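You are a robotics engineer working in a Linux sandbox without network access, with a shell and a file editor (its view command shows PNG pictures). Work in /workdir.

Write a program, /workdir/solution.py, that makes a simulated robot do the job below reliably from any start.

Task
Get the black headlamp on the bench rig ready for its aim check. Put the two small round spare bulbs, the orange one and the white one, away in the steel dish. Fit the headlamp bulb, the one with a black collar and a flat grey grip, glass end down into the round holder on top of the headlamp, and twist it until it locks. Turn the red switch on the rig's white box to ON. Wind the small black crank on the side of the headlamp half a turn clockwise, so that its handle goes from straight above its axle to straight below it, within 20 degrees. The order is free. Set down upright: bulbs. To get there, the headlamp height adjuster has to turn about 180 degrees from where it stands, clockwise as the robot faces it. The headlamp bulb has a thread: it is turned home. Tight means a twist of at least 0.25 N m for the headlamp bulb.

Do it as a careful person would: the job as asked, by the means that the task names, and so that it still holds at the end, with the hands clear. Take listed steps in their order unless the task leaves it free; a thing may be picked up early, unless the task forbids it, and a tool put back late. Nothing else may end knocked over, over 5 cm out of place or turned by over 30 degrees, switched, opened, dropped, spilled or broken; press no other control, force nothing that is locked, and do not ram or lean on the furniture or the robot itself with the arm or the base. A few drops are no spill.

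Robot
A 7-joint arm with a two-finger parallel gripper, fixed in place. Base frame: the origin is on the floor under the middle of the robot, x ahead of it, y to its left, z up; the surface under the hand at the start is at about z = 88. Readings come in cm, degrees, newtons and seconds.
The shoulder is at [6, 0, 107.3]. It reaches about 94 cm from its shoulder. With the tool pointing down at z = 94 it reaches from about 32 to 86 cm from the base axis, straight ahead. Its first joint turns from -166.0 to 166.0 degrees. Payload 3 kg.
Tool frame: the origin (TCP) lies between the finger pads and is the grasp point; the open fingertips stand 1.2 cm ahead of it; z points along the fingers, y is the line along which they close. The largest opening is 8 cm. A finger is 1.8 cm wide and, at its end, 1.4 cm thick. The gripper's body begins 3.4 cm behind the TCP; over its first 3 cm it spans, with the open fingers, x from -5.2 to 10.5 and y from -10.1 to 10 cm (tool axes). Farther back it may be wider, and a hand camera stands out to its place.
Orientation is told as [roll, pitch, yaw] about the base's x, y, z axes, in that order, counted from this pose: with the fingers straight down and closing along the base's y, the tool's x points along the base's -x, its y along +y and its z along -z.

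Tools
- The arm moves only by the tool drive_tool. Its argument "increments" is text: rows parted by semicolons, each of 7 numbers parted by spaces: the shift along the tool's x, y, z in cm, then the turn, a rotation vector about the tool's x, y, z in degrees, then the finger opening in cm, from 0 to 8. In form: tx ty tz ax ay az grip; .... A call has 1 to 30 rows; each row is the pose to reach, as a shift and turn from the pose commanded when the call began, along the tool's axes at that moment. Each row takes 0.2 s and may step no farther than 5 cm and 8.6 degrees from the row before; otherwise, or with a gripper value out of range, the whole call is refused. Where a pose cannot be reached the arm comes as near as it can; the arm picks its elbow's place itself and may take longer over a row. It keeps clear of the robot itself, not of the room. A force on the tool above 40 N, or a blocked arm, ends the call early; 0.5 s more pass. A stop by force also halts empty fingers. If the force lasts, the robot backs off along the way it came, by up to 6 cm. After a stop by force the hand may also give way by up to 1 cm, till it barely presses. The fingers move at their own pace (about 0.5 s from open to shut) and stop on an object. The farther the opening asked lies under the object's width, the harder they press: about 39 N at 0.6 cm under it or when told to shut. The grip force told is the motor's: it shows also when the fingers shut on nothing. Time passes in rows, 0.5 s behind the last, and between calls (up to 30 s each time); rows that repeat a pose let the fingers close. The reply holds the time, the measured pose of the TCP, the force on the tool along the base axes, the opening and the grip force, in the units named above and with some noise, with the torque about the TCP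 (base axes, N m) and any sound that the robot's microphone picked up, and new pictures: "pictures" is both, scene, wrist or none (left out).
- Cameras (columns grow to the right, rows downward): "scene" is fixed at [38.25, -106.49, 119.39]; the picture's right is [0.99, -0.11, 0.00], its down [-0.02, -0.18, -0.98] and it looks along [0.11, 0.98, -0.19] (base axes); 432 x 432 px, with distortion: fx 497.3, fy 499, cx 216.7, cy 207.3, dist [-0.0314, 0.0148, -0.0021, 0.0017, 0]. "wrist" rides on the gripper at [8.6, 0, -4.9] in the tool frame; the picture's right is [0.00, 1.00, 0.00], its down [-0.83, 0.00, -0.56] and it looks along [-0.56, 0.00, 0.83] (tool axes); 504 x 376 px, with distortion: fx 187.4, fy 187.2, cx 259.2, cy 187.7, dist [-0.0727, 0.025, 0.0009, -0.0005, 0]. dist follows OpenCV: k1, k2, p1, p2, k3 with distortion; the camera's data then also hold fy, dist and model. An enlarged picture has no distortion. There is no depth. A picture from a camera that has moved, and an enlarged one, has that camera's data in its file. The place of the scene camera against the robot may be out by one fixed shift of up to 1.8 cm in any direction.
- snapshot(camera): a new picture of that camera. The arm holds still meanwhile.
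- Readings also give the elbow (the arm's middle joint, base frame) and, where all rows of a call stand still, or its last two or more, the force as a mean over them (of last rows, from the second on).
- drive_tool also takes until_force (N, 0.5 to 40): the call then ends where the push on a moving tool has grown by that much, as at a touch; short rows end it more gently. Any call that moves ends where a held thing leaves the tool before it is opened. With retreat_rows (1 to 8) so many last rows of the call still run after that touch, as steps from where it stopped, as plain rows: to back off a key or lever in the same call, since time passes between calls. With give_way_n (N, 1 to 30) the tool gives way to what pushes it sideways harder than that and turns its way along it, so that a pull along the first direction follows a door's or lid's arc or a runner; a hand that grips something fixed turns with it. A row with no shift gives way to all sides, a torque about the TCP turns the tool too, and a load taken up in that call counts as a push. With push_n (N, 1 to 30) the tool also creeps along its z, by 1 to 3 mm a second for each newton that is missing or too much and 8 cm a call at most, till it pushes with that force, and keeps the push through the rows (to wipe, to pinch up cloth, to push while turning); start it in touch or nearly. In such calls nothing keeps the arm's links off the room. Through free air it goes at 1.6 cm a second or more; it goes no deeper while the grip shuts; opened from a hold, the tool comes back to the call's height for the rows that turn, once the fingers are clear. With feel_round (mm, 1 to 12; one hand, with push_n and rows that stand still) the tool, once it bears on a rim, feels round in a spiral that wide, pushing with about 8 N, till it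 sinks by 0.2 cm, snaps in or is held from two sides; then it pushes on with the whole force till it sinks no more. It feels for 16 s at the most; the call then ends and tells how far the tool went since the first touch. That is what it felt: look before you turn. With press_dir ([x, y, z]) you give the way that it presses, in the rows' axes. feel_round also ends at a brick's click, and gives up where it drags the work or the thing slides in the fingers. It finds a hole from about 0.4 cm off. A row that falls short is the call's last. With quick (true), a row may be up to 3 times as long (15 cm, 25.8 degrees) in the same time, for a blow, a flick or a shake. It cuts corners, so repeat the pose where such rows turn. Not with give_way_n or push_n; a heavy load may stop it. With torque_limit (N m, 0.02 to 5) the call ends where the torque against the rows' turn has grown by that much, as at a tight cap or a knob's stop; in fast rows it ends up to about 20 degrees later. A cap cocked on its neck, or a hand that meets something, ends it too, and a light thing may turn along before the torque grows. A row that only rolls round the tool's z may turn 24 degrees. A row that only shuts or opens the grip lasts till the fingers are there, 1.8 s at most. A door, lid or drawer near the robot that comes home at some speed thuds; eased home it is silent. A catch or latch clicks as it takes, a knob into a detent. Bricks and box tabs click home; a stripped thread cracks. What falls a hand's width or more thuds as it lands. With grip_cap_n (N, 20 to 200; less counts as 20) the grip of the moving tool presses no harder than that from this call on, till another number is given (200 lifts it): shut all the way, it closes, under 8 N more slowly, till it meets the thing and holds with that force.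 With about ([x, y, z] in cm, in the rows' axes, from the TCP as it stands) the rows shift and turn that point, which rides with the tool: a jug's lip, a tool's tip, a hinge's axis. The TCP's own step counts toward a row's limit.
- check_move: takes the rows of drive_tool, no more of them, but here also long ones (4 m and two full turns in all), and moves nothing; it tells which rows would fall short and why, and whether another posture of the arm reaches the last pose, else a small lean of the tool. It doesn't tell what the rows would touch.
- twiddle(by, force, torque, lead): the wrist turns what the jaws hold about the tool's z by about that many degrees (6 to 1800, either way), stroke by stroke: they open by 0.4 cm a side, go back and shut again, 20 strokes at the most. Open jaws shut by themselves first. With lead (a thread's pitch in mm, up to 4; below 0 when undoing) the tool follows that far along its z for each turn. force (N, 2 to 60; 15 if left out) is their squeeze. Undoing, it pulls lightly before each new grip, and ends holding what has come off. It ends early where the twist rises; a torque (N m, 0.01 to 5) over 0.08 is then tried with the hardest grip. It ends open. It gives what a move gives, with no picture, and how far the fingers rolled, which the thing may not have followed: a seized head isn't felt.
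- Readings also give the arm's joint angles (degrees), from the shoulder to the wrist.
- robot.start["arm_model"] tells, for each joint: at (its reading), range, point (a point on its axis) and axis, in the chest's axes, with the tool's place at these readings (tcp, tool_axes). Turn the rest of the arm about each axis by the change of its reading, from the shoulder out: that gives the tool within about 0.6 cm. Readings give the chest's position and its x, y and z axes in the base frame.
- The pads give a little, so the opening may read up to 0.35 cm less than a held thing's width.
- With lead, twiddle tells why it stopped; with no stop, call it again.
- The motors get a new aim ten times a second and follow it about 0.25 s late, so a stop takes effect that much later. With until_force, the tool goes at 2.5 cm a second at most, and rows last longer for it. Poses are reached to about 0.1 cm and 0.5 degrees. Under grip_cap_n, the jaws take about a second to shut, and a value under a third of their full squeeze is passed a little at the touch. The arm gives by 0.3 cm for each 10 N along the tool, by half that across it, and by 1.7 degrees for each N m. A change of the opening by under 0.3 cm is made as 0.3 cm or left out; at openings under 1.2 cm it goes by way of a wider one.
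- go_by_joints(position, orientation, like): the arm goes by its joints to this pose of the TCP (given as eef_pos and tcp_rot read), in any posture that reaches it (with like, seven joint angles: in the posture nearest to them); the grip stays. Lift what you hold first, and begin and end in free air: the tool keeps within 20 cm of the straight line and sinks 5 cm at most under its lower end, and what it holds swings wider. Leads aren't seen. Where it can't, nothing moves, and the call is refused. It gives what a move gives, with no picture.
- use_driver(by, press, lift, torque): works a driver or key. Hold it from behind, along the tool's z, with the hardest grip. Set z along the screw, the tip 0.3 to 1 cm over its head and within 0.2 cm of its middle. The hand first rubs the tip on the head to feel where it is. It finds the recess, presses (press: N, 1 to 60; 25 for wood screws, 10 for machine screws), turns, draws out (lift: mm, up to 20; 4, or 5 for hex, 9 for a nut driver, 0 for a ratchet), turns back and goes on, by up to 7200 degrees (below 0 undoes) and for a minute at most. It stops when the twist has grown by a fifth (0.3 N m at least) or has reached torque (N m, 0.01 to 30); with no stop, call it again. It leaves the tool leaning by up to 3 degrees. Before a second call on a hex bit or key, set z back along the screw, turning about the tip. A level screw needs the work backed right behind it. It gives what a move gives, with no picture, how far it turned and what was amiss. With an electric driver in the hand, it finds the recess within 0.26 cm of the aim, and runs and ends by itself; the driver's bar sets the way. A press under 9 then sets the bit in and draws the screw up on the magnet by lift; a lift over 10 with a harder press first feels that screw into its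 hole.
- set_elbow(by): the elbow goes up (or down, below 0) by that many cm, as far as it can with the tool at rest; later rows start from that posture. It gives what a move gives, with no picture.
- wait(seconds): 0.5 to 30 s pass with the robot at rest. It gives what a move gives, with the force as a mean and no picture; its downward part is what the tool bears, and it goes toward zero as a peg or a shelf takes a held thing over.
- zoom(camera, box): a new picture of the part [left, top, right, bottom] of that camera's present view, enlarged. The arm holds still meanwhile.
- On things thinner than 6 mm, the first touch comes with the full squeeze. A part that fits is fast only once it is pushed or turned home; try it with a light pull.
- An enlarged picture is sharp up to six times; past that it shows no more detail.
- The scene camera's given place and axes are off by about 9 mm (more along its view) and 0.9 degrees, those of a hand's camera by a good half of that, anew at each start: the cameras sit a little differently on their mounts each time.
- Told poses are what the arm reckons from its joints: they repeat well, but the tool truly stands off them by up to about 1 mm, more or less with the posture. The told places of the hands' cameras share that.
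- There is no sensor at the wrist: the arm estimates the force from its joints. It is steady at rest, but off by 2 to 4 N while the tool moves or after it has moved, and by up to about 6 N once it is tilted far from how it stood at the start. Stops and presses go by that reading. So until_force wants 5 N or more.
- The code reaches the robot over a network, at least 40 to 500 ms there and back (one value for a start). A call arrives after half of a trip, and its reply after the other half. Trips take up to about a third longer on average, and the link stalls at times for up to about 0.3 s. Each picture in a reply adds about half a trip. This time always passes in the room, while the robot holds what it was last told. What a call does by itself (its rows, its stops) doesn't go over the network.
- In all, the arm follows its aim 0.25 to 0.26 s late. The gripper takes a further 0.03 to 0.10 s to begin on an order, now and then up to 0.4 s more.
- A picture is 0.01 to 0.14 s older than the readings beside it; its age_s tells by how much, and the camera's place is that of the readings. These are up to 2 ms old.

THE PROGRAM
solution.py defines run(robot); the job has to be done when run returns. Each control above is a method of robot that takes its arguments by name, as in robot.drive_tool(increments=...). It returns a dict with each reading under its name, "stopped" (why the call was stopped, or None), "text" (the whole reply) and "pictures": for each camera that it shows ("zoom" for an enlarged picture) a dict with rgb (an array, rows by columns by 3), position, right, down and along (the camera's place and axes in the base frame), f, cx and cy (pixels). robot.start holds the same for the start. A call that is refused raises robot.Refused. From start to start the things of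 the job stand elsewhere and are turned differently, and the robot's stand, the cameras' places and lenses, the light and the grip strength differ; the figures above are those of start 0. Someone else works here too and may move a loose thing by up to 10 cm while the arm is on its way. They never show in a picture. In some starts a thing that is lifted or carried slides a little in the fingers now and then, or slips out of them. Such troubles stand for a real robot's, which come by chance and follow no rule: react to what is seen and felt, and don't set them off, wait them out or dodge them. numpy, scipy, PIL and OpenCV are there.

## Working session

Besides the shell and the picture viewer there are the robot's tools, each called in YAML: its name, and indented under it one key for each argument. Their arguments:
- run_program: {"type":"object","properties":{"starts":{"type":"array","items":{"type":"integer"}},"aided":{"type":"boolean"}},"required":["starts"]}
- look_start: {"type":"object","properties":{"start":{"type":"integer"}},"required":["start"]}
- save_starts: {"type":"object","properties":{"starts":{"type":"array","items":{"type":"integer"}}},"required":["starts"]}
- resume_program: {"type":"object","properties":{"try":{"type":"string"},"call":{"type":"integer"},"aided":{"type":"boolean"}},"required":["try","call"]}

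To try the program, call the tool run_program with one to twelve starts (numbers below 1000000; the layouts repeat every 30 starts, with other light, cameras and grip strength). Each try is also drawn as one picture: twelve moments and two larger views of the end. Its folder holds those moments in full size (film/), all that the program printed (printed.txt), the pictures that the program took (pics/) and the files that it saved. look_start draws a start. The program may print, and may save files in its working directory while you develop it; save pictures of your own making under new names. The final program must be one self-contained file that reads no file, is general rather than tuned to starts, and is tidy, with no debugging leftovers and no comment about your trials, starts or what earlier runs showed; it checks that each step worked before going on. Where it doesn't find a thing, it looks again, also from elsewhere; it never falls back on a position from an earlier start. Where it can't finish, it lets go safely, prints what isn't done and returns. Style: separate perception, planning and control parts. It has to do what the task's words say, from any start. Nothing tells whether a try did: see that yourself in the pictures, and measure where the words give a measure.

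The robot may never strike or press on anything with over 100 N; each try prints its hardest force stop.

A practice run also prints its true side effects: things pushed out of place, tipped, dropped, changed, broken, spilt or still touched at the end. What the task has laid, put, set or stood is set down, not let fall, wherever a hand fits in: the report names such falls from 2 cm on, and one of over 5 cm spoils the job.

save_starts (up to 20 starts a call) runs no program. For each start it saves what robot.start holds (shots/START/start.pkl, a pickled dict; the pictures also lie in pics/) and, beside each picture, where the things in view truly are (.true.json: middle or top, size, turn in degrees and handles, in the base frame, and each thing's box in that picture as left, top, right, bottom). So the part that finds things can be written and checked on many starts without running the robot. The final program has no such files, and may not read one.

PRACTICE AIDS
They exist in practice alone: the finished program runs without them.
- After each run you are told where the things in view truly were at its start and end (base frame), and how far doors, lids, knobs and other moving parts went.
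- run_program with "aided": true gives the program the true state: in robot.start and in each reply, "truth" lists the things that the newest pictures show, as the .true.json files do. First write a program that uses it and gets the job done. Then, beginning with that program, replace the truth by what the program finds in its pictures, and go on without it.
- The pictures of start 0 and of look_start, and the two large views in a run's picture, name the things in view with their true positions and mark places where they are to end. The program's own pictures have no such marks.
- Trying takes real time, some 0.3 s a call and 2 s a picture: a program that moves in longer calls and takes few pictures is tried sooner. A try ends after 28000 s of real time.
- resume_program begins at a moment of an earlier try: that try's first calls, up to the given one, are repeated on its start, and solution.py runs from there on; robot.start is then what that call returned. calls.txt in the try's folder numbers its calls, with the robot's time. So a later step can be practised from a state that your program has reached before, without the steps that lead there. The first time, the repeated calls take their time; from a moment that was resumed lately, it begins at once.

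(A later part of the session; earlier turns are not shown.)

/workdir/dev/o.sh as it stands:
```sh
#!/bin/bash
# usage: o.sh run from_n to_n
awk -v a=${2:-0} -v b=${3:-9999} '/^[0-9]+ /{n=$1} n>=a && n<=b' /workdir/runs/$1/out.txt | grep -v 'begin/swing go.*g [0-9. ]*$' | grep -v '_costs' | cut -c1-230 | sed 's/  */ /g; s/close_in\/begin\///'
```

run_program:
  starts: [5,31,55,42]
  aided: true

```text
start 5: the program ran to its end; ended at 422 s after 214 calls; force stops 0; side effects: none; picture: runs/019_start5/film.png
truly, at the start (base frame, cm): indicator bulb middle [31.8, 69.3, 89.2], turned -168.0 degrees; steel parts dish middle [32.7, 17.7, 90.1], turned 88.0 degrees; brake light bulb middle [53.6, 66.5, 89.2], turned 101.0 degrees; headlamp bulb holder middle [72.0, 50.0, 106.4], turned 90.0 degrees; headlamp rig switch middle [56.7, 16.0, 96.0], turned to 0.0 degrees (shut 0.0, open 90.0); headlamp height adjuster middle [55.6, 49.0, 101.3], turned to -0.0 degrees (shut 0.0, open 360.0); battery load tester load 10 s button middle [57.2, -13.0, 98.0], slid to -0.0 (shut 0.0, open 0.6)
truly, at the end (base frame, cm): indicator bulb middle [35.8, 19.3, 90.6], turned -151.0 degrees; steel parts dish middle [32.7, 17.7, 90.1], turned 88.0 degrees; brake light bulb middle [31.3, 15.4, 90.6], turned 14.0 degrees; headlamp bulb holder middle [72.0, 50.0, 106.4], turned 90.0 degrees; headlamp rig switch middle [56.7, 16.0, 96.0], turned to 90.0 degrees (shut 0.0, open 90.0); headlamp height adjuster middle [55.6, 49.0, 96.7], turned to 180.3 degrees (shut 0.0, open 360.0); headlamp bulb middle [72.0, 50.0, 108.4], turned 161.0 degrees; headlamp reflector middle [69.3, 40.6, 99.0], turned to 0.2 degrees (shut 0.0, open 360.0)
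truly, parts that move: headlamp rig switch turns from 0 (shut) to 90 (open) degrees: 0 at the start, 0 to 90 on the way, 90 at the end; headlamp height adjuster turns from 0 (shut) to 360 (open) degrees: -0 at the start, -0.5 to 180.3 on the way, 180.3 at the end; battery load tester load 10 s button slides from 0 (shut) to 6 (open) mm: -0 at the start, -0 to -0 on the way, -0 at the end; headlamp reflector turns from 0 (shut) to 360 (open) degrees: -0 at the start, -0 to 0.2 on the way, 0.2 at the end; alternator load dial turns from 0 (shut) to 120 (open) degrees: 0 at the start, 0 to 0 on the way, 0 at the end; pulley drawer slides from 0 (shut) to 400 (open) mm: 0 at the start, 0 to 0 on the way, 0 at the end; belt tension knob turns from 0 (shut) to 90 (open) degrees: -0 at the start, -0 to -0 on the way, -0 at the end; alternator rig switch turns from 0 (shut) to 90 (open) degrees: 0 at the start, 0 to 0 on the way, 0 at the end
The headlamp is ready for its aim check.
tilts {'o': 0, 'w': 0, 'd': 0, 'h': 0}

start 31: the program ran to its end; ended at 359 s after 204 calls; force stops 0; side effects: none; picture: runs/019_start31/film.png
truly, at the start (base frame, cm): indicator bulb middle [40.9, 39.0, 89.2], turned -50.0 degrees; steel parts dish middle [45.1, 22.5, 90.1], turned 0.0 degrees; brake light bulb middle [32.8, 59.4, 89.2], turned 20.0 degrees; headlamp bulb holder middle [50.9, 58.0, 106.4], turned 135.0 degrees; headlamp rig switch middle [64.1, 23.1, 96.0], turned to 0.0 degrees (shut 0.0, open 90.0); headlamp height adjuster middle [40.0, 45.7, 101.3], turned to -0.0 degrees (shut 0.0, open 360.0)
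truly, at the end (base frame, cm): indicator bulb middle [45.0, 25.5, 90.6], turned -95.0 degrees; steel parts dish middle [45.1, 22.5, 90.1], turned 0.0 degrees; brake light bulb middle [44.3, 20.9, 90.6], turned -160.0 degrees; headlamp bulb holder middle [50.9, 58.0, 106.4], turned 135.0 degrees; headlamp rig switch middle [64.1, 23.1, 96.0], turned to 90.0 degrees (shut 0.0, open 90.0); headlamp height adjuster middle [40.0, 45.7, 96.7], turned to 181.2 degrees (shut 0.0, open 360.0); headlamp bulb middle [50.9, 58.0, 108.4], turned -175.0 degrees; headlamp reflector middle [55.6, 49.4, 99.0], turned to 0.2 degrees (shut 0.0, open 360.0)
truly, parts that move: headlamp rig switch turns from 0 (shut) to 90 (open) degrees: 0 at the start, 0 to 90 on the way, 90 at the end; headlamp height adjuster turns from 0 (shut) to 360 (open) degrees: -0 at the start, -1.4 to 181.2 on the way, 181.2 at the end; headlamp reflector turns from 0 (shut) to 360 (open) degrees: -0 at the start, -0 to 0.2 on the way, 0.2 at the end; battery load tester load 10 s button slides from 0 (shut) to 6 (open) mm: -0 at the start, -0 to -0 on the way, -0 at the end; pulley drawer slides from 0 (shut) to 400 (open) mm: 0 at the start, 0 to 0 on the way, 0 at the end; alternator load dial turns from 0 (shut) to 120 (open) degrees: 0 at the start, 0 to 0 on the way, 0 at the end; belt tension knob turns from 0 (shut) to 90 (open) degrees: -0 at the start, -0 to -0 on the way, -0 at the end; alternator rig switch turns from 0 (shut) to 90 (open) degrees: 0 at the start, 0 to 0 on the way, 0 at the end
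The headlamp is ready for its aim check.
tilts {'o': 0, 'w': 0, 'd': 0, 'h': 0}

start 55: the program ran to its end; ended at 398 s after 215 calls; force stops 0; side effects: none; picture: runs/019_start55/film.png
truly, at the start (base frame, cm): indicator bulb middle [21.6, 33.7, 89.2], turned 139.0 degrees; steel parts dish middle [67.5, 0.6, 90.1], turned -42.0 degrees; brake light bulb middle [50.0, 54.9, 89.2], turned -36.0 degrees; headlamp bulb holder middle [65.1, 50.9, 106.4], turned 135.0 degrees; headlamp rig switch middle [78.3, 16.0, 96.0], turned to 0.0 degrees (shut 0.0, open 90.0); headlamp height adjuster middle [54.2, 38.6, 101.3], turned to -0.0 degrees (shut 0.0, open 360.0); belt tension knob middle [26.7, 60.6, 106.0], turned to -0.0 degrees (shut 0.0, open 90.0); alternator load dial middle [33.4, 53.9, 97.0], turned to 0.0 degrees (shut 0.0, open 120.0)
truly, at the end (base frame, cm): indicator bulb middle [70.3, -1.1, 90.6], turned 149.0 degrees; steel parts dish middle [67.5, 0.6, 90.1], turned -42.0 degrees; brake light bulb middle [64.8, 2.1, 90.6], turned -32.0 degrees; headlamp bulb holder middle [65.1, 50.9, 106.4], turned 135.0 degrees; headlamp rig switch middle [78.3, 16.1, 96.0], turned to 90.0 degrees (shut 0.0, open 90.0); headlamp height adjuster middle [54.2, 38.6, 96.7], turned to 180.2 degrees (shut 0.0, open 360.0); headlamp bulb middle [65.1, 50.9, 108.4], turned -175.0 degrees; headlamp reflector middle [69.8, 42.3, 99.0], turned to 0.2 degrees (shut 0.0, open 360.0)
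truly, parts that move: headlamp rig switch turns from 0 (shut) to 90 (open) degrees: 0 at the start, 0 to 90 on the way, 90 at the end; headlamp height adjuster turns from 0 (shut) to 360 (open) degrees: -0 at the start, -0.3 to 180.2 on the way, 180.2 at the end; belt tension knob turns from 0 (shut) to 90 (open) degrees: -0 at the start, -0 to -0 on the way, -0 at the end; alternator load dial turns from 0 (shut) to 120 (open) degrees: 0 at the start, 0 to 0 on the way, 0 at the end; alternator rig switch turns from 0 (shut) to 90 (open) degrees: 0 at the start, 0 to 0 on the way, 0 at the end; headlamp reflector turns from 0 (shut) to 360 (open) degrees: -0 at the start, -0 to 0.2 on the way, 0.2 at the end; battery load tester load 10 s button slides from 0 (shut) to 6 (open) mm: -0 at the start, -0 to -0 on the way, -0 at the end; pulley drawer slides from 0 (shut) to 400 (open) mm: 0 at the start, 0 to 0 on the way, 0 at the end
The headlamp is ready for its aim check.
tilts {'o': 0, 'w': 0, 'd': 0, 'h': 0}

start 42: the program ran to its end; ended at 330 s after 172 calls; force stops 0; side effects: none; picture: runs/019_start42/film.png
truly, at the start (base frame, cm): indicator bulb middle [11.8, -50.7, 89.2], turned -6.0 degrees; steel parts dish middle [3.6, -66.1, 90.1], turned -153.0 degrees; brake light bulb middle [43.8, -14.3, 89.2], turned -30.0 degrees; headlamp bulb holder middle [47.4, -68.6, 106.4], turned 45.0 degrees; headlamp rig switch middle [12.5, -81.8, 96.0], turned to 0.0 degrees (shut 0.0, open 90.0); headlamp height adjuster middle [35.1, -57.7, 101.3], turned to -0.0 degrees (shut 0.0, open 360.0)
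truly, at the end (base frame, cm): indicator bulb middle [5.2, -68.8, 90.6], turned 119.0 degrees; steel parts dish middle [3.6, -66.1, 90.1], turned -153.0 degrees; brake light bulb middle [1.6, -63.6, 90.6], turned -59.0 degrees; headlamp bulb holder middle [47.4, -68.6, 106.4], turned 45.0 degrees; headlamp rig switch middle [12.5, -81.8, 96.0], turned to 90.0 degrees (shut 0.0, open 90.0); headlamp height adjuster middle [35.1, -57.7, 96.7], turned to 180.9 degrees (shut 0.0, open 360.0); headlamp bulb middle [47.4, -68.6, 108.4], turned 86.0 degrees; headlamp reflector middle [38.8, -73.3, 99.0], turned to 0.2 degrees (shut 0.0, open 360.0)
truly, parts that move: headlamp rig switch turns from 0 (shut) to 90 (open) degrees: 0 at the start, 0 to 90 on the way, 90 at the end; headlamp height adjuster turns from 0 (shut) to 360 (open) degrees: -0 at the start, -0.8 to 180.9 on the way, 180.9 at the end; headlamp reflector turns from 0 (shut) to 360 (open) degrees: -0 at the start, -0 to 0.2 on the way, 0.2 at the end; battery load tester load 10 s button slides from 0 (shut) to 6 (open) mm: -0 at the start, -0 to -0 on the way, -0 at the end; alternator load dial turns from 0 (shut) to 120 (open) degrees: 0 at the start, 0 to 0 on the way, 0 at the end; belt tension knob turns from 0 (shut) to 90 (open) degrees: -0 at the start, -0 to -0 on the way, -0 at the end; alternator rig switch turns from 0 (shut) to 90 (open) degrees: 0 at the start, 0 to 0 on the way, 0 at the end; rig alternator pulley turns from 0 (shut) to 360 (open) degrees: 0 at the start, 0 to 0 on the way, 0 at the end
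The headlamp is ready for its aim check.
tilts {'o': 0, 'w': 30, 'd': 0, 'h': 0}
```

```bash
cd /workdir && cat > dev/b.sh <<'E'
#!/bin/bash
# brief log: b.sh run from to
/workdir/dev/o.sh $1 $2 $3 | grep -vE 'swing go|JOINTS' | sed 's/put_away\///; s/pick_spare\///; s/fit_bulb\///; s/\([0-9]\)\.\([] ]\)/\1\2/g' | cut -c1-${4:-150}
E
chmod +x dev/b.sh; dev/b.sh 019_start42 60 125 | grep -v recognise | tail -42
```

```text
65 121s twist_bulb dr [ 0.03 -0.2 110.78] az-51 l27 F [ 2 -5 -2] T [-0.11 -0.19 0.89] g 1.25 40.9
66 122s twist_bulb dr [ 0.02 -0.19 110.78] az-53 l27 F [ 1 -5 -2] T [-0.01 -0.27 0.99] g 1.28 40.6
67 124s release/set_fingers dr [ 0.02 -0.18 110.77] az-53 l27 F [-0 1 -0] T [-0.12 -0.15 -0.11] g 3.57 0.2
68 126s fit_bulb dr [ 0.04 0.09 114.9 ] az-55 l27 F [-1 -1 0] T [-0.06 -0.16 -0.35] g 3.57 0.1
 plan ['close_in', 'begin'] c1.2 cl2.4
 NOTE orange bulb [-36.76 -11.97 89.22] 40 err [ 0.1 -0 0 ] 1 tilt 0
74 136s take/reach/set_fingers dr [-36.81 -11.82 97.59] az-137 l0 F [-0 -0 0] T [-0.03 -0.47 -0.38] g 3.97 0.2
75 140s take/reach dr [-36.77 -11.97 89.5 ] az-140 l0 F [-1 -2 1] T [ 0.28 -0.2 0.08] g 3.97 0.0
76 142s take/set_fingers dr [-36.77 -11.97 89.52] az-140 l0 F [-1 -2 1] T [ 0.28 -0.2 0.08] g 2.35 20.3
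77 144s take/back_out dr [-36.82 -11.96 94.58] az-140 l0 F [-1 1 -2] T [-0.14 -0.35 -0.09] g 2.35 20.0
 plan ['close_in', 'begin'] c2.3 cl1.0
 NOTE dish [-32.58 -29.43 88 ] 45 err [-0.04 0.02 0 ] -27 tilt 0
83 157s set_down dr [-30.8 -29.89 91.09] az-15 l0 F [-0 0 2] T [-0.23 -0.18 -0.04] g 2.35 20.5
84 158s set_down/release/set_fingers dr [-30.84 -29.88 90.97] az-15 l0 F [-1 1 2] T [-0.2 -0.26 0.06] g 3.45 0.0
85 160s set_down dr [-30.86 -29.89 94.63] az-15 l0 F [-2 0 -2] T [-0.02 -0.49 -0.01] g 3.45 0.0
 NOTE dish [-32.5 -29.35 88 ] 45 err [-0.13 0.07 0 ] -27 tilt 0
 NOTE orange bulb [-30.75 -29.73 90.67] 166 err [ 0.07 -0.16 0.05] 1 tilt 0
 plan ['close_in', 'begin'] c1.2 cl2.4
 NOTE white bulb [-39.8 36.05 89.22] 17 err [0.18 0.13 0 ] 1 tilt 0
94 175s take/reach/set_fingers dr [-39.88 36 97.53] az16 l0 F [-1 -1 -1] T [ 0.26 -0.35 -0.04] g 3.97 0.0
95 179s take/reach dr [-39.77 36.04 89.57] az17 l0 F [-1 1 2] T [-0.13 -0.32 -0.12] g 3.97 0.1
96 181s take/set_fingers dr [-39.78 36.03 89.58] az17 l0 F [-1 1 2] T [-0.13 -0.33 -0.12] g 2.35 20.6
97 183s take/back_out dr [-39.81 36 94.57] az17 l0 F [-1 0 -1] T [-0.2 -0.17 -0.18] g 2.35 20.3
 plan ['close_in', 'begin'] c2.3 cl1.0
 NOTE dish [-32.62 -29.29 88 ] 45 err [-0.16 -0.06 0 ] -27 tilt 0
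103 196s set_down dr [-34.29 -28.87 91.24] az-15 l0 F [-2 0 5] T [ 0.09 -0.29 -0.19] g 2.38 20.8
104 198s set_down/release/set_fingers dr [-34.33 -28.84 91.06] az-15 l0 F [-2 0 2] T [-0.08 -0.41 -0.24] g 3.45 0.1
105 200s set_down dr [-34.31 -28.86 94.72] az-15 l0 F [-2 1 -0] T [-0.02 -0.53 -0.17] g 3.45 0.0
 NOTE dish [-32.51 -29.33 88 ] 45 err [-0.15 0.05 0 ] -27 tilt 0
 NOTE white bulb [-34.44 -29.25 90.7 ] -17 err [0.14 0.19 0.58] -3 tilt 30
 axle_angle [0.76, 0.76, 0.76, 0.1] -40.873124781069265
 plan ['turn_switch', 'begin'] c2.8 cl1.4
113 213s turn_switch/work/reach/set_fingers dr [-20.46 -30.96 99.51] az-0 l58 F [-2 0 -2] T [-0.1 -0.33 -0.18] g 3.97 0.0
114 216s turn_switch/work/reach dr [-16.91 -33.2 96.87] az-0 l58 F [-2 2 0] T [-0.39 -0.25 -0.45] g 3.97 0.1
115 219s turn_switch/work/set_fingers dr [-16.92 -33.32 97.01] az0 l58 F [-1 1 1] T [-0.45 -0.08 -0.41] g 1.01 23.6
116 221s turn_switch/work/set_fingers dr [-16.92 -33.32 97.01] az0 l58 F [-0 0 2] T [-0.59 0.03 -0.54] g 0.99 40.4
117 225s turn_switch/work dr [-16.92 -35.19 96.92] az-0 l61 F [ 5 -8 4] T [-0.52 -0.11 -0.45] g 0.99 39.8 heard: click
118 228s turn_switch/work/set_fingers dr [-16.92 -35.19 96.92] az-0 l61 F [-0 3 2] T [-0.3 -0.01 -0.32] g 4.0 0.0
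119 230s turn_switch/work dr [-20.8 -37.68 99.38] az-0 l62 F [0 2 1] T [-0.38 0.01 -0.04] g 4.0 0.0
 axle_angle [0.16, 0.23, 0.77, 0.77] 45.73425811705938
 axle_angle [0.5, 0.5, 0.51, 0.54, 0.54] 0.7502448125495518
 plan ['wind_crank', 'begin'] c1.0 cl1.6
```

```bash
cd /workdir && ls -la . src dev && wc -l src/*.py && cat src/00_head.py src/10_model.py src/20_view.py
```

```text
.:
total 1636
drwxr-xr-x  8 agent agent    4096 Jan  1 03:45 .
drwxr-xr-x 22 root  root     4096 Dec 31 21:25 ..
drwxr-xr-x  2 agent agent    4096 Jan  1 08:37 dev
drwxr-xr-x  2 agent agent    4096 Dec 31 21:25 pics
drwxr-xr-x 46 agent agent    4096 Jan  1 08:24 runs
drwxr-xr-x 32 agent agent    4096 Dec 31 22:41 shots
-rw-r--r--  1 agent agent   89306 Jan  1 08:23 solution.py
drwxr-xr-x  2 agent agent    4096 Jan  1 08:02 src
drwxr-xr-x  3 agent agent    4096 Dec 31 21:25 start0
-rw-r--r--  1 agent agent 1544285 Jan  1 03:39 tmp_a.png

dev:
total 5360
drwxr-xr-x 2 agent agent    4096 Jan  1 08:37 .
drwxr-xr-x 8 agent agent    4096 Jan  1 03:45 ..
-rwxr-xr-x 1 agent agent     205 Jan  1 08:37 b.sh
-rw-r--r-- 1 agent agent    1402 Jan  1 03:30 b1.py
-rw-r--r-- 1 agent agent    1309 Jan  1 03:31 b2.py
-rw-r--r-- 1 agent agent    2646 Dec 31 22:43 base0.py
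-rw-r--r-- 1 agent agent     730 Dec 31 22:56 c1.py
-rw-r--r-- 1 agent agent    1203 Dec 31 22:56 c2.py
-rw-r--r-- 1 agent agent    2078 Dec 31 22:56 c3.py
-rw-r--r-- 1 agent agent    1119 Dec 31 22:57 c4.py
-rw-r--r-- 1 agent agent    1031 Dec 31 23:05 c5.py
-rw-r--r-- 1 agent agent    1985 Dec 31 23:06 c6.py
-rw-r--r-- 1 agent agent    1958 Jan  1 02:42 data.py
-rw-r--r-- 1 agent agent    1228 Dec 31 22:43 e1.py
-rw-r--r-- 1 agent agent    1579 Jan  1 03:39 e10.py
-rw-r--r-- 1 agent agent    1143 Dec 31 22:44 e2.py
-rw-r--r-- 1 agent agent     803 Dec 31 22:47 e3.py
-rw-r--r-- 1 agent agent    1011 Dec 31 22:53 e4.py
-rw-r--r-- 1 agent agent    2207 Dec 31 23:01 e5.py
-rw-r--r-- 1 agent agent    1499 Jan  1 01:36 e6.py
-rw-r--r-- 1 agent agent     961 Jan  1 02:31 e7.py
-rw-r--r-- 1 agent agent     864 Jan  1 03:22 e8.py
-rw-r--r-- 1 agent agent     434 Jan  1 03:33 e9.py
-rw-r--r-- 1 agent agent    4556 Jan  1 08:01 fake.py
-rw-r--r-- 1 agent agent     948 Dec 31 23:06 h1.py
-rw-r--r-- 1 agent agent    1410 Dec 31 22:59 k1.py
-rw-r--r-- 1 agent agent    1873 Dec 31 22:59 k2.py
-rw-r--r-- 1 agent agent    2360 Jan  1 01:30 k3.py
-rw-r--r-- 1 agent agent     585 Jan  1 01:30 k4.py
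-rw-r--r-- 1 agent agent    1240 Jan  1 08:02 k5.py
-rw-r--r-- 1 agent agent    1218 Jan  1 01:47 l1.py
-rw-r--r-- 1 agent agent     857 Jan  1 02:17 l2.py
-rw-r--r-- 1 agent agent     825 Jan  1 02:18 l3.py
-rw-r--r-- 1 agent agent    1100 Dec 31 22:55 lib.py
-rw-r--r-- 1 agent agent 2623066 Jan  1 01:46 m1.png
-rw-r--r-- 1 agent agent     400 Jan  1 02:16 m1.py
-rw-r--r-- 1 agent agent 2605989 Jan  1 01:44 m2.png
-rw-r--r-- 1 agent agent     560 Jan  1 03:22 mini.py
-rwxr-xr-x 1 agent agent     852 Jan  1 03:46 mk.sh
-rw-r--r-- 1 agent agent     794 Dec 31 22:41 mont.py
-rw-r--r-- 1 agent agent     278 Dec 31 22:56 mount0.pkl
-rw-r--r-- 1 agent agent     278 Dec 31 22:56 mount1.pkl
-rw-r--r-- 1 agent agent     278 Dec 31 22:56 mount13.pkl
-rwxr-xr-x 1 agent agent     246 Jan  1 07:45 o.sh
-rw-r--r-- 1 agent agent     708 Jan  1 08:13 only.py
-rw-r--r-- 1 agent agent    1960 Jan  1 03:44 p1.py
-rwxr-xr-x 1 agent agent     336 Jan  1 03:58 par.sh
-rw-r--r-- 1 agent agent     937 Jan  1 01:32 r0.py
-rw-r--r-- 1 agent agent     494 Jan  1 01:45 r1.py
-rw-r--r-- 1 agent agent     624 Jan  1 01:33 r2.py
-rw-r--r-- 1 agent agent    1597 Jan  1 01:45 r3.py
-rw-r--r-- 1 agent agent    1490 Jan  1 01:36 sim.py
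-rw-r--r-- 1 agent agent     720 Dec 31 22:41 tab.py
-rw-r--r-- 1 agent agent     881 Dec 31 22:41 tab2.py
-rw-r--r-- 1 agent agent    5109 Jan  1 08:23 tools.py
-rw-r--r-- 1 agent agent     543 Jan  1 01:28 v1.py
-rw-r--r-- 1 agent agent     268 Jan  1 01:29 v2.py
-rw-r--r-- 1 agent agent     481 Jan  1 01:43 v3.py
-rw-r--r-- 1 agent agent     298 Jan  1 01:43 v4.py
-rw-r--r-- 1 agent agent     146 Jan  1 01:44 v5.py
-rw-r--r-- 1 agent agent     309 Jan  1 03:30 v6.py
-rw-r--r-- 1 agent agent    1303 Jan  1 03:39 v7.py

src:
total 116
drwxr-xr-x 2 agent agent  4096 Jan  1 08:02 .
drwxr-xr-x 8 agent agent  4096 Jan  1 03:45 ..
-rw-r--r-- 1 agent agent  3456 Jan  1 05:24 00_head.py
-rw-r--r-- 1 agent agent  5645 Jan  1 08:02 10_model.py
-rw-r--r-- 1 agent agent  5337 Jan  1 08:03 20_view.py
-rw-r--r-- 1 agent agent  2994 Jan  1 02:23 22_calib.py
-rw-r--r-- 1 agent agent  3652 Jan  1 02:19 23_fit.py
-rw-r--r-- 1 agent agent  3922 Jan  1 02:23 24_rig.py
-rw-r--r-- 1 agent agent  3487 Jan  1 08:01 26_loose.py
-rw-r--r-- 1 agent agent 11481 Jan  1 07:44 40_arm.py
-rw-r--r-- 1 agent agent  7991 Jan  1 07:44 42_plan.py
-rw-r--r-- 1 agent agent 11796 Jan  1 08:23 44_moves.py
-rw-r--r-- 1 agent agent  4279 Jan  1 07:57 60_driver.py
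-rw-r--r-- 1 agent agent  1390 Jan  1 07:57 62_pilot.py
-rw-r--r-- 1 agent agent  5084 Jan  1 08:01 64_scout.py
-rw-r--r-- 1 agent agent  5206 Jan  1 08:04 66_handler.py
-rw-r--r-- 1 agent agent  8477 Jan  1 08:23 70_job.py
  117 src/00_head.py
  141 src/10_model.py
  114 src/20_view.py
   59 src/22_calib.py
   71 src/23_fit.py
   74 src/24_rig.py
   70 src/26_loose.py
  253 src/40_arm.py
  173 src/42_plan.py
  208 src/44_moves.py
   92 src/60_driver.py
   32 src/62_pilot.py
  120 src/64_scout.py
  113 src/66_handler.py
  191 src/70_job.py
 1828 total
"""Gets the headlamp on the bench rig ready for its aim check.

Lengths are in cm, angles in degrees and forces in N. The rig frame has its origin on the
floor under the bulb holder, x into the bench, y to the left and z up.
"""
import contextlib
import functools
import itertools
from dataclasses import dataclass, field, replace

import cv2
import numpy as np
from scipy.optimize import least_squares
from scipy.sparse.csgraph import dijkstra
from scipy.spatial.transform import Rotation

X, Y, Z = np.eye(3)


class Failed(Exception):
    """A step did not work."""


class Cramped(Failed):
    """The hand has no room for a step."""


# ======================================================================================
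# Geometry
# ======================================================================================

def unit(v):
    v = np.asarray(v, float)
    return v / np.linalg.norm(v, axis=-1, keepdims=True)


def turn(axis, degrees):
    """Rotation matrix about an axis."""
    return Rotation.from_rotvec(np.radians(degrees) * unit(axis)).as_matrix()


def rotvec(matrix):
    """Rotation vector of a rotation matrix, in degrees."""
    return np.degrees(Rotation.from_matrix(matrix).as_rotvec())


def from_rotvec(degrees):
    return Rotation.from_rotvec(np.radians(degrees)).as_matrix()


def wrap(degrees, period=360.0):
    return (degrees + period / 2) % period - period / 2


def heading(v):
    return np.degrees(np.arctan2(v[1], v[0]))


class Pose:
    """A rigid transform: place p and axes R."""

    def __init__(self, p=(0, 0, 0), R=np.eye(3)):
        self.p, self.R = np.array(p, float), np.array(R, float)

    def __call__(self, points):
        return np.asarray(points, float) @ self.R.T + self.p

    def __matmul__(self, other):
        return Pose(self(other.p), self.R @ other.R)

    def inv(self):
        return Pose(-self.R.T @ self.p, self.R.T)

    def shifted(self, by):
        return Pose(self.p + by, self.R)

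    def turned(self, axis, degrees, about=None):
        about = self.p if about is None else np.asarray(about, float)
        R = turn(axis, degrees)
        return Pose(about + R @ (self.p - about), R @ self.R)

    def nudged(self, six):
        """Shifted and turned by a small amount along and about its own axes."""
        return self @ Pose(six[:3], from_rotvec(six[3:6]))

    def toward(self, other, share):
        return Pose(self.p + share * (other.p - self.p),
                    self.R @ from_rotvec(share * rotvec(self.R.T @ other.R)))

    def gap_to(self, other):
        return np.linalg.norm(other.p - self.p), np.linalg.norm(rotvec(self.R.T @ other.R))

    def is_near(self, other, distance, angle):
        return bool(np.all(np.less(self.gap_to(other), (distance, angle))))


def upright(p, yaw=0.0):
    return Pose(p, turn(Z, yaw))


FINGERS_DOWN = np.diag([-1.0, 1.0, -1.0])


def tool_pose(p, azimuth, lean=0.0, roll=0.0):
    """Fingers down, then leant forward to the azimuth; at roll 0 the camera trails."""
    return Pose(p, turn(Z, azimuth) @ turn(Y, -lean) @ FINGERS_DOWN @ turn(Z, roll))


def subdivide(poses, step, swing):
    """The poses after the first on the straight ways between the given ones."""
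    rows = []
    for a, b in zip(poses, poses[1:]):
        distance, angle = a.gap_to(b)
        count = int(np.ceil(max(distance / step, angle / swing, 1)))
        rows += [a.toward(b, (k + 1) / count) for k in range(count)]
    return rows



# ======================================================================================
# What the things look like (rig frame)
# ======================================================================================

BENCH_Z = 88.0
BENCH_X = (-48.0, -17.0)
BENCH_Y = (-48.0, 48.0)

LABEL_X, LABEL_Y, LABEL_Z = -14.1, (-37.88, -30.12), (93.05, 99.95)
SWITCH_AXLE = np.array([-14.1, -34.0, 96.0])
SWITCH_OFF, SWITCH_ON = -45.0, 45.0
SWITCH_FRONT_X, SWITCH_THICKNESS = -16.6, 1.06

CRANK_AXLE = np.array([-12.1, -1.0, 99.0])
CRANK_RADIUS, HANDLE_RADIUS, HANDLE_X = 3.8, 1.06, (-22.1, -14.3)

HOLDER_TOP, HOLDER_BORE, HOLDER_RADIUS = 107.7, 1.7, 2.4
SEAT_Z, MOST_TWIST = 105.3, 98.0

# The headlamp bulb's frame: origin at its foot, z up to the grip, y across the flat grip.
CAGE_RADIUS, COLLAR_RADIUS, COLLAR_Z = 1.31, 1.96, (2.56, 3.72)
TAB_HALF_WIDTH, TAB_THICKNESS, TAB_TOP = 1.68, 1.2, 6.33

GLOBE_RADIUS, SPARE_DROOP = 1.22, 8.0
DISH_RADIUS, DISH_BORE, DISH_HEIGHT, DISH_FLOOR = 7.4, 6.2, 4.2, 1.4


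@dataclass
class Part:
    """A convex piece of a thing, and the tone in which it stands out from its ground."""
    corners: np.ndarray
    tone: str
    weight: float = 1.0
    solid: bool = True


def lathe(profile, frame=Pose(), sides=24):
    """The corners of a body of revolution about z; the profile holds (z, radius) pairs."""
    angles = np.linspace(0, 2 * np.pi, sides, endpoint=False)
    return frame([(r * np.cos(a), r * np.sin(a), z) for z, r in profile for a in angles])


def block(*spans):
    return np.array(list(itertools.product(*spans)), float)


def disc(radius, low, high, chamfer):
    return lathe([(low, radius - chamfer), (low + chamfer, radius),
                  (high - chamfer, radius), (high, radius - chamfer)], sides=32)


def chamfered(corners, chamfer):
    inward = chamfer * np.sign(corners.mean(0) - corners)
    return np.vstack([corners + inward * (1 - axis) for axis in (X, Y, Z)])


LABEL = Part(block([0], np.subtract(LABEL_Y, SWITCH_AXLE[1]), np.subtract(LABEL_Z, SWITCH_AXLE[2])), "warm")
POINTER = Part(lathe([(LABEL_X - SWITCH_FRONT_X, 0.22)], Pose(1.45 * Z, turn(Y, -90))), "cool")
HOLDER = [Part(lathe([(0, HOLDER_BORE)]), "dark"), Part(lathe([(0, HOLDER_RADIUS)]), "any", 0.5, False)]
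HANDLE = Part(lathe([(CRANK_AXLE[0] - x, HANDLE_RADIUS) for x in (HANDLE_X[0], -15.5)],
                    Pose(CRANK_RADIUS * Z, turn(Y, -90))), "any")
CAGE_RING = Part(disc(CAGE_RADIUS, 0.05, 0.29, 0.07), "any", solid=False)
COLLAR = Part(disc(COLLAR_RADIUS, *COLLAR_Z, 0.15), "dark")
TAB = Part(chamfered(block((-TAB_HALF_WIDTH, TAB_HALF_WIDTH), (-TAB_THICKNESS / 2, TAB_THICKNESS / 2),
                           (COLLAR_Z[1], TAB_TOP)), 0.3), "any", 0.5)


@dataclass
class Tube:
    """A cylinder that stands on the origin of a frame; its bore, if any, widens by `flare`."""
    frame: Pose
    radius: float
    length: float
    bore: float = 0.0
    flare: float = 0.0


@dataclass
class Kind:
    """A loose thing.

    It is spotted by its marks, (tone, points), at any of the yaws, and measured by the outline
    of its parts. The hull stands for it on the bench, and the spheres do so in the hand.
    """
    parts: list
    marks: list
    yaws: range
    hull: Tube
    spheres: np.ndarray = None
    grip_width: float = 0.0
    rest_height: float = 0.0
    warmth: tuple = (-0.5, 0.5)
    least_fit: float = 0.45


def spare_kind(tone, globe_mark, warmth):
    """A lying spare bulb: origin in the middle of its globe, x from its base to the globe."""
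    axis = Pose(R=turn(Y, 90 - SPARE_DROOP))
    pear = lathe(((1.2, 0.3), (0.85, 0.9), (0.3, 1.2), (-0.3, 1.2), (-1.85, 0.72)), axis)
    base = lathe(((-1.85, 0.73), (-3.55, 0.73)), axis)
    return Kind(
        [Part(pear, tone), Part(base, "warm")],
        [(globe_mark, block((-0.5, 0.5), (-0.5, 0.5), [0])), ("warm", axis(block([0], [0], (-2.4, -3.1))))],
        range(0, 360, 20), Tube(axis @ Pose(-3.55 * Z), GLOBE_RADIUS, 4.75),
        np.array([(*axis(z * Z), radius) for z, radius in ((0, GLOBE_RADIUS), (-1.5, 0.9), (-3.0, 0.8))]),
        2 * GLOBE_RADIUS, GLOBE_RADIUS, warmth)


KINDS = {
    "orange bulb": spare_kind("warm", "amber", (0.55, np.inf)),
    "white bulb": spare_kind("any", "pale", (-0.5, 0.45)),
    "dish": Kind(
        [Part(lathe([(DISH_HEIGHT, DISH_RADIUS)], sides=48), "any", solid=False),
         Part(lathe([(DISH_FLOOR - 0.1, DISH_BORE)], sides=48), "any", 0.5, solid=False)],
        [("edge", lathe([(DISH_HEIGHT, DISH_RADIUS)]))],
        range(1), Tube(Pose(), DISH_RADIUS, DISH_HEIGHT, DISH_BORE, 0.6), warmth=(-np.inf, np.inf), least_fit=0.38),
    "headlamp bulb": Kind(
        [COLLAR, TAB],
        [("dark", lathe([(3.3, 1.6)], sides=10)), ("light", block((-1, 0, 1), [0], (5.0, 5.8)))],
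        range(0, 180, 30), Tube(Pose(), COLLAR_RADIUS, TAB_TOP),
        np.array([(0, 0, 1.3, CAGE_RADIUS), (0, 0, 3.2, COLLAR_RADIUS)]), TAB_THICKNESS),
}
SPARES = ("orange bulb", "white bulb")

# Opposite corners of the boxes that stand fast.
FIXTURES = {
    "bench": ((-48.5, -200, 0), (10, 200, BENCH_Z)),
    "wall": ((9, -200, 0), (40, 200, 300)),
    "rig plate": ((-16.1, -41.5, 80), (10, 11, 89.9)),
    "white box": ((-14.2, -41, 90), (4, -27, 108.5)),
    "headlamp": ((-12, -11, 92.3), (6, 7, 105)),
    "headlamp stand": ((-8, -6, 80), (3, 4.5, 93)),
    "blue plate": ((-20, 19, 80), (10, 100, 90.4)),
    "blue box": ((-19, 19, 90), (6, 50, 118)),
    "blue controls": ((-22.3, 21, 93.5), (-18, 50, 110.5)),
    "belt drive": ((-27, 42, 88), (10, 100, 114)),
    "load tester": ((-16, -200, 80), (10, -56.5, 112)),
    "cables": ((-42, -200, 80), (-12, -50.5, 90)),
}

# ======================================================================================
# Perception
# ======================================================================================

class View:
    """A picture with its camera.

    `mount` corrects the told place of the camera; `hand` holds spheres that block its sight.
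    """

    def __init__(self, picture, mount=Pose(), hand=()):
        self.rgb = np.ascontiguousarray(picture["rgb"])
        axes = np.column_stack([picture["right"], picture["down"], picture["along"]])
        self.told = Pose(picture["position"], Rotation.from_matrix(axes).as_matrix())
        self.focal = np.array([picture["f"], picture.get("fy", picture["f"])], float)
        self.centre = np.array([picture["cx"], picture["cy"]], float)
        self.dist = np.array(picture.get("dist", np.zeros(5)), float)
        self.size = np.array(self.rgb.shape[1::-1])
        self.mount = mount
        self.open_sight = self._sight_past(np.reshape(hand, (-1, 4)))

    def _sight_past(self, spheres):
        """For each block of 4 by 4 pixels, whether its ray misses all the spheres."""
        pixels = np.stack(np.meshgrid(*(np.arange(1.5, n + 4, 4) for n in self.size)), -1)
        centres = self.pose.inv()(spheres[:, :3])
        along = np.maximum(unit(self.local_rays(pixels)) @ centres.T, 0)
        return np.all(np.sum(centres ** 2, 1) - along ** 2 > (spheres[:, 3] + 0.25) ** 2, -1)

    @property
    def pose(self):
        return self.told @ self.mount

    def _distort(self, x, y):
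        k1, k2, p1, p2, k3 = self.dist
        r2 = np.minimum(x * x + y * y, 4.0)
        radial = 1 + r2 * (k1 + r2 * (k2 + r2 * k3))
        return (x * radial + 2 * p1 * x * y + p2 * (r2 + 2 * x * x),
                y * radial + p1 * (r2 + 2 * y * y) + 2 * p2 * x * y)

    def project(self, points):
        local = self.pose.inv()(points)
        depth = np.maximum(local[..., 2], 1e-3)
        xy = np.stack(self._distort(local[..., 0] / depth, local[..., 1] / depth), -1)
        return xy * self.focal + self.centre

    def local_rays(self, pixels):
        seen = (np.asarray(pixels, float) - self.centre) / self.focal
        xy = seen.copy()
        for _ in range(12):
            xy += seen - np.stack(self._distort(xy[..., 0], xy[..., 1]), -1)
        return np.concatenate([xy, np.ones_like(xy[..., :1])], -1)

    def on_plane(self, pixels, height):
        """Where the rays through these pixels meet a level plane."""
        return meet_plane(self.pose, self.local_rays(pixels), height)

    def shows(self, points, margin=2.0):
        """Whether the points lie in the picture and clear of the hand."""
        uv = self.project(points)
        inside = np.all((uv >= margin) & (uv <= self.size - 1 - margin), -1)
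        inside &= self.pose.inv()(points)[..., 2] > 1.0
        blocks = (np.clip(uv, 0, self.size - 1) // 4).astype(int)
        return inside & self.open_sight[blocks[..., 1], blocks[..., 0]]

    def sample(self, image, points):
        """The values of an image of this view at the given points in space."""
        uv = self.project(points).astype(np.float32)
        flat = uv.reshape(-1, uv.shape[-2], 2)
        values = cv2.remap(image, flat[..., 0], flat[..., 1], cv2.INTER_LINEAR,
                           borderMode=cv2.BORDER_REPLICATE)
        return values.reshape(uv.shape[:-1] + image.shape[2:])

    def tones(self):
        """The picture in several tones, on a log scale; "any" holds brightness and warmth."""
        red, green, blue = np.moveaxis(np.log(self.rgb.astype(np.float32) + 8.0), -1, 0)
        light, warm = (red + green + blue) / 3, red - blue
        light -= np.median(light)
        return {"light": light, "dark": -light, "warm": warm, "cool": -warm, "red": red - green,
                "amber": np.minimum(3 * (red - green), green - blue), "pale": light - np.abs(warm),
                "edge": 3 * np.abs(light - blur(light, 1.5)), "any": np.dstack([light, warm])}

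    def pixels_per_cm(self, point):
        return self.focal[0] / max(self.pose.inv()(point)[2], 1.0)


def meet_plane(camera, local_rays, height):
    rays = local_rays @ camera.R.T
    return camera.p + rays * ((height - camera.p[2]) / rays[..., 2])[..., None]


def level_grid(frame, x_range, y_range, height, step):
    """Points of a level grid in a frame; rows run along its x and columns along its y."""
    xs, ys = np.meshgrid(np.arange(*x_range, step), np.arange(*y_range, step), indexing="ij")
    return frame(np.stack([xs, ys, np.full_like(xs, height)], -1))


def blur(image, sigma):
    return cv2.GaussianBlur(image, (0, 0), sigma)



def climb(score, guesses, spread, rounds=7, count=240, shrink=0.6):
    """The parameters that score best, sought ever closer round the best guesses so far."""
    random = np.random.default_rng(0)
    tries = np.atleast_2d(guesses).astype(float)
    for k in range(rounds + 1):
        scores = np.concatenate([score(part) for part in np.array_split(tries, len(tries) // 2000 + 1)])
        order = np.argsort(-scores)[:8]
        best, top = tries[order], scores[order[0]]
        noise = random.normal(size=(count, tries.shape[1])) * np.multiply(spread, shrink ** k)
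        tries = np.vstack([best, best[np.arange(count) % len(best)] + noise])
    return best[0], top
```

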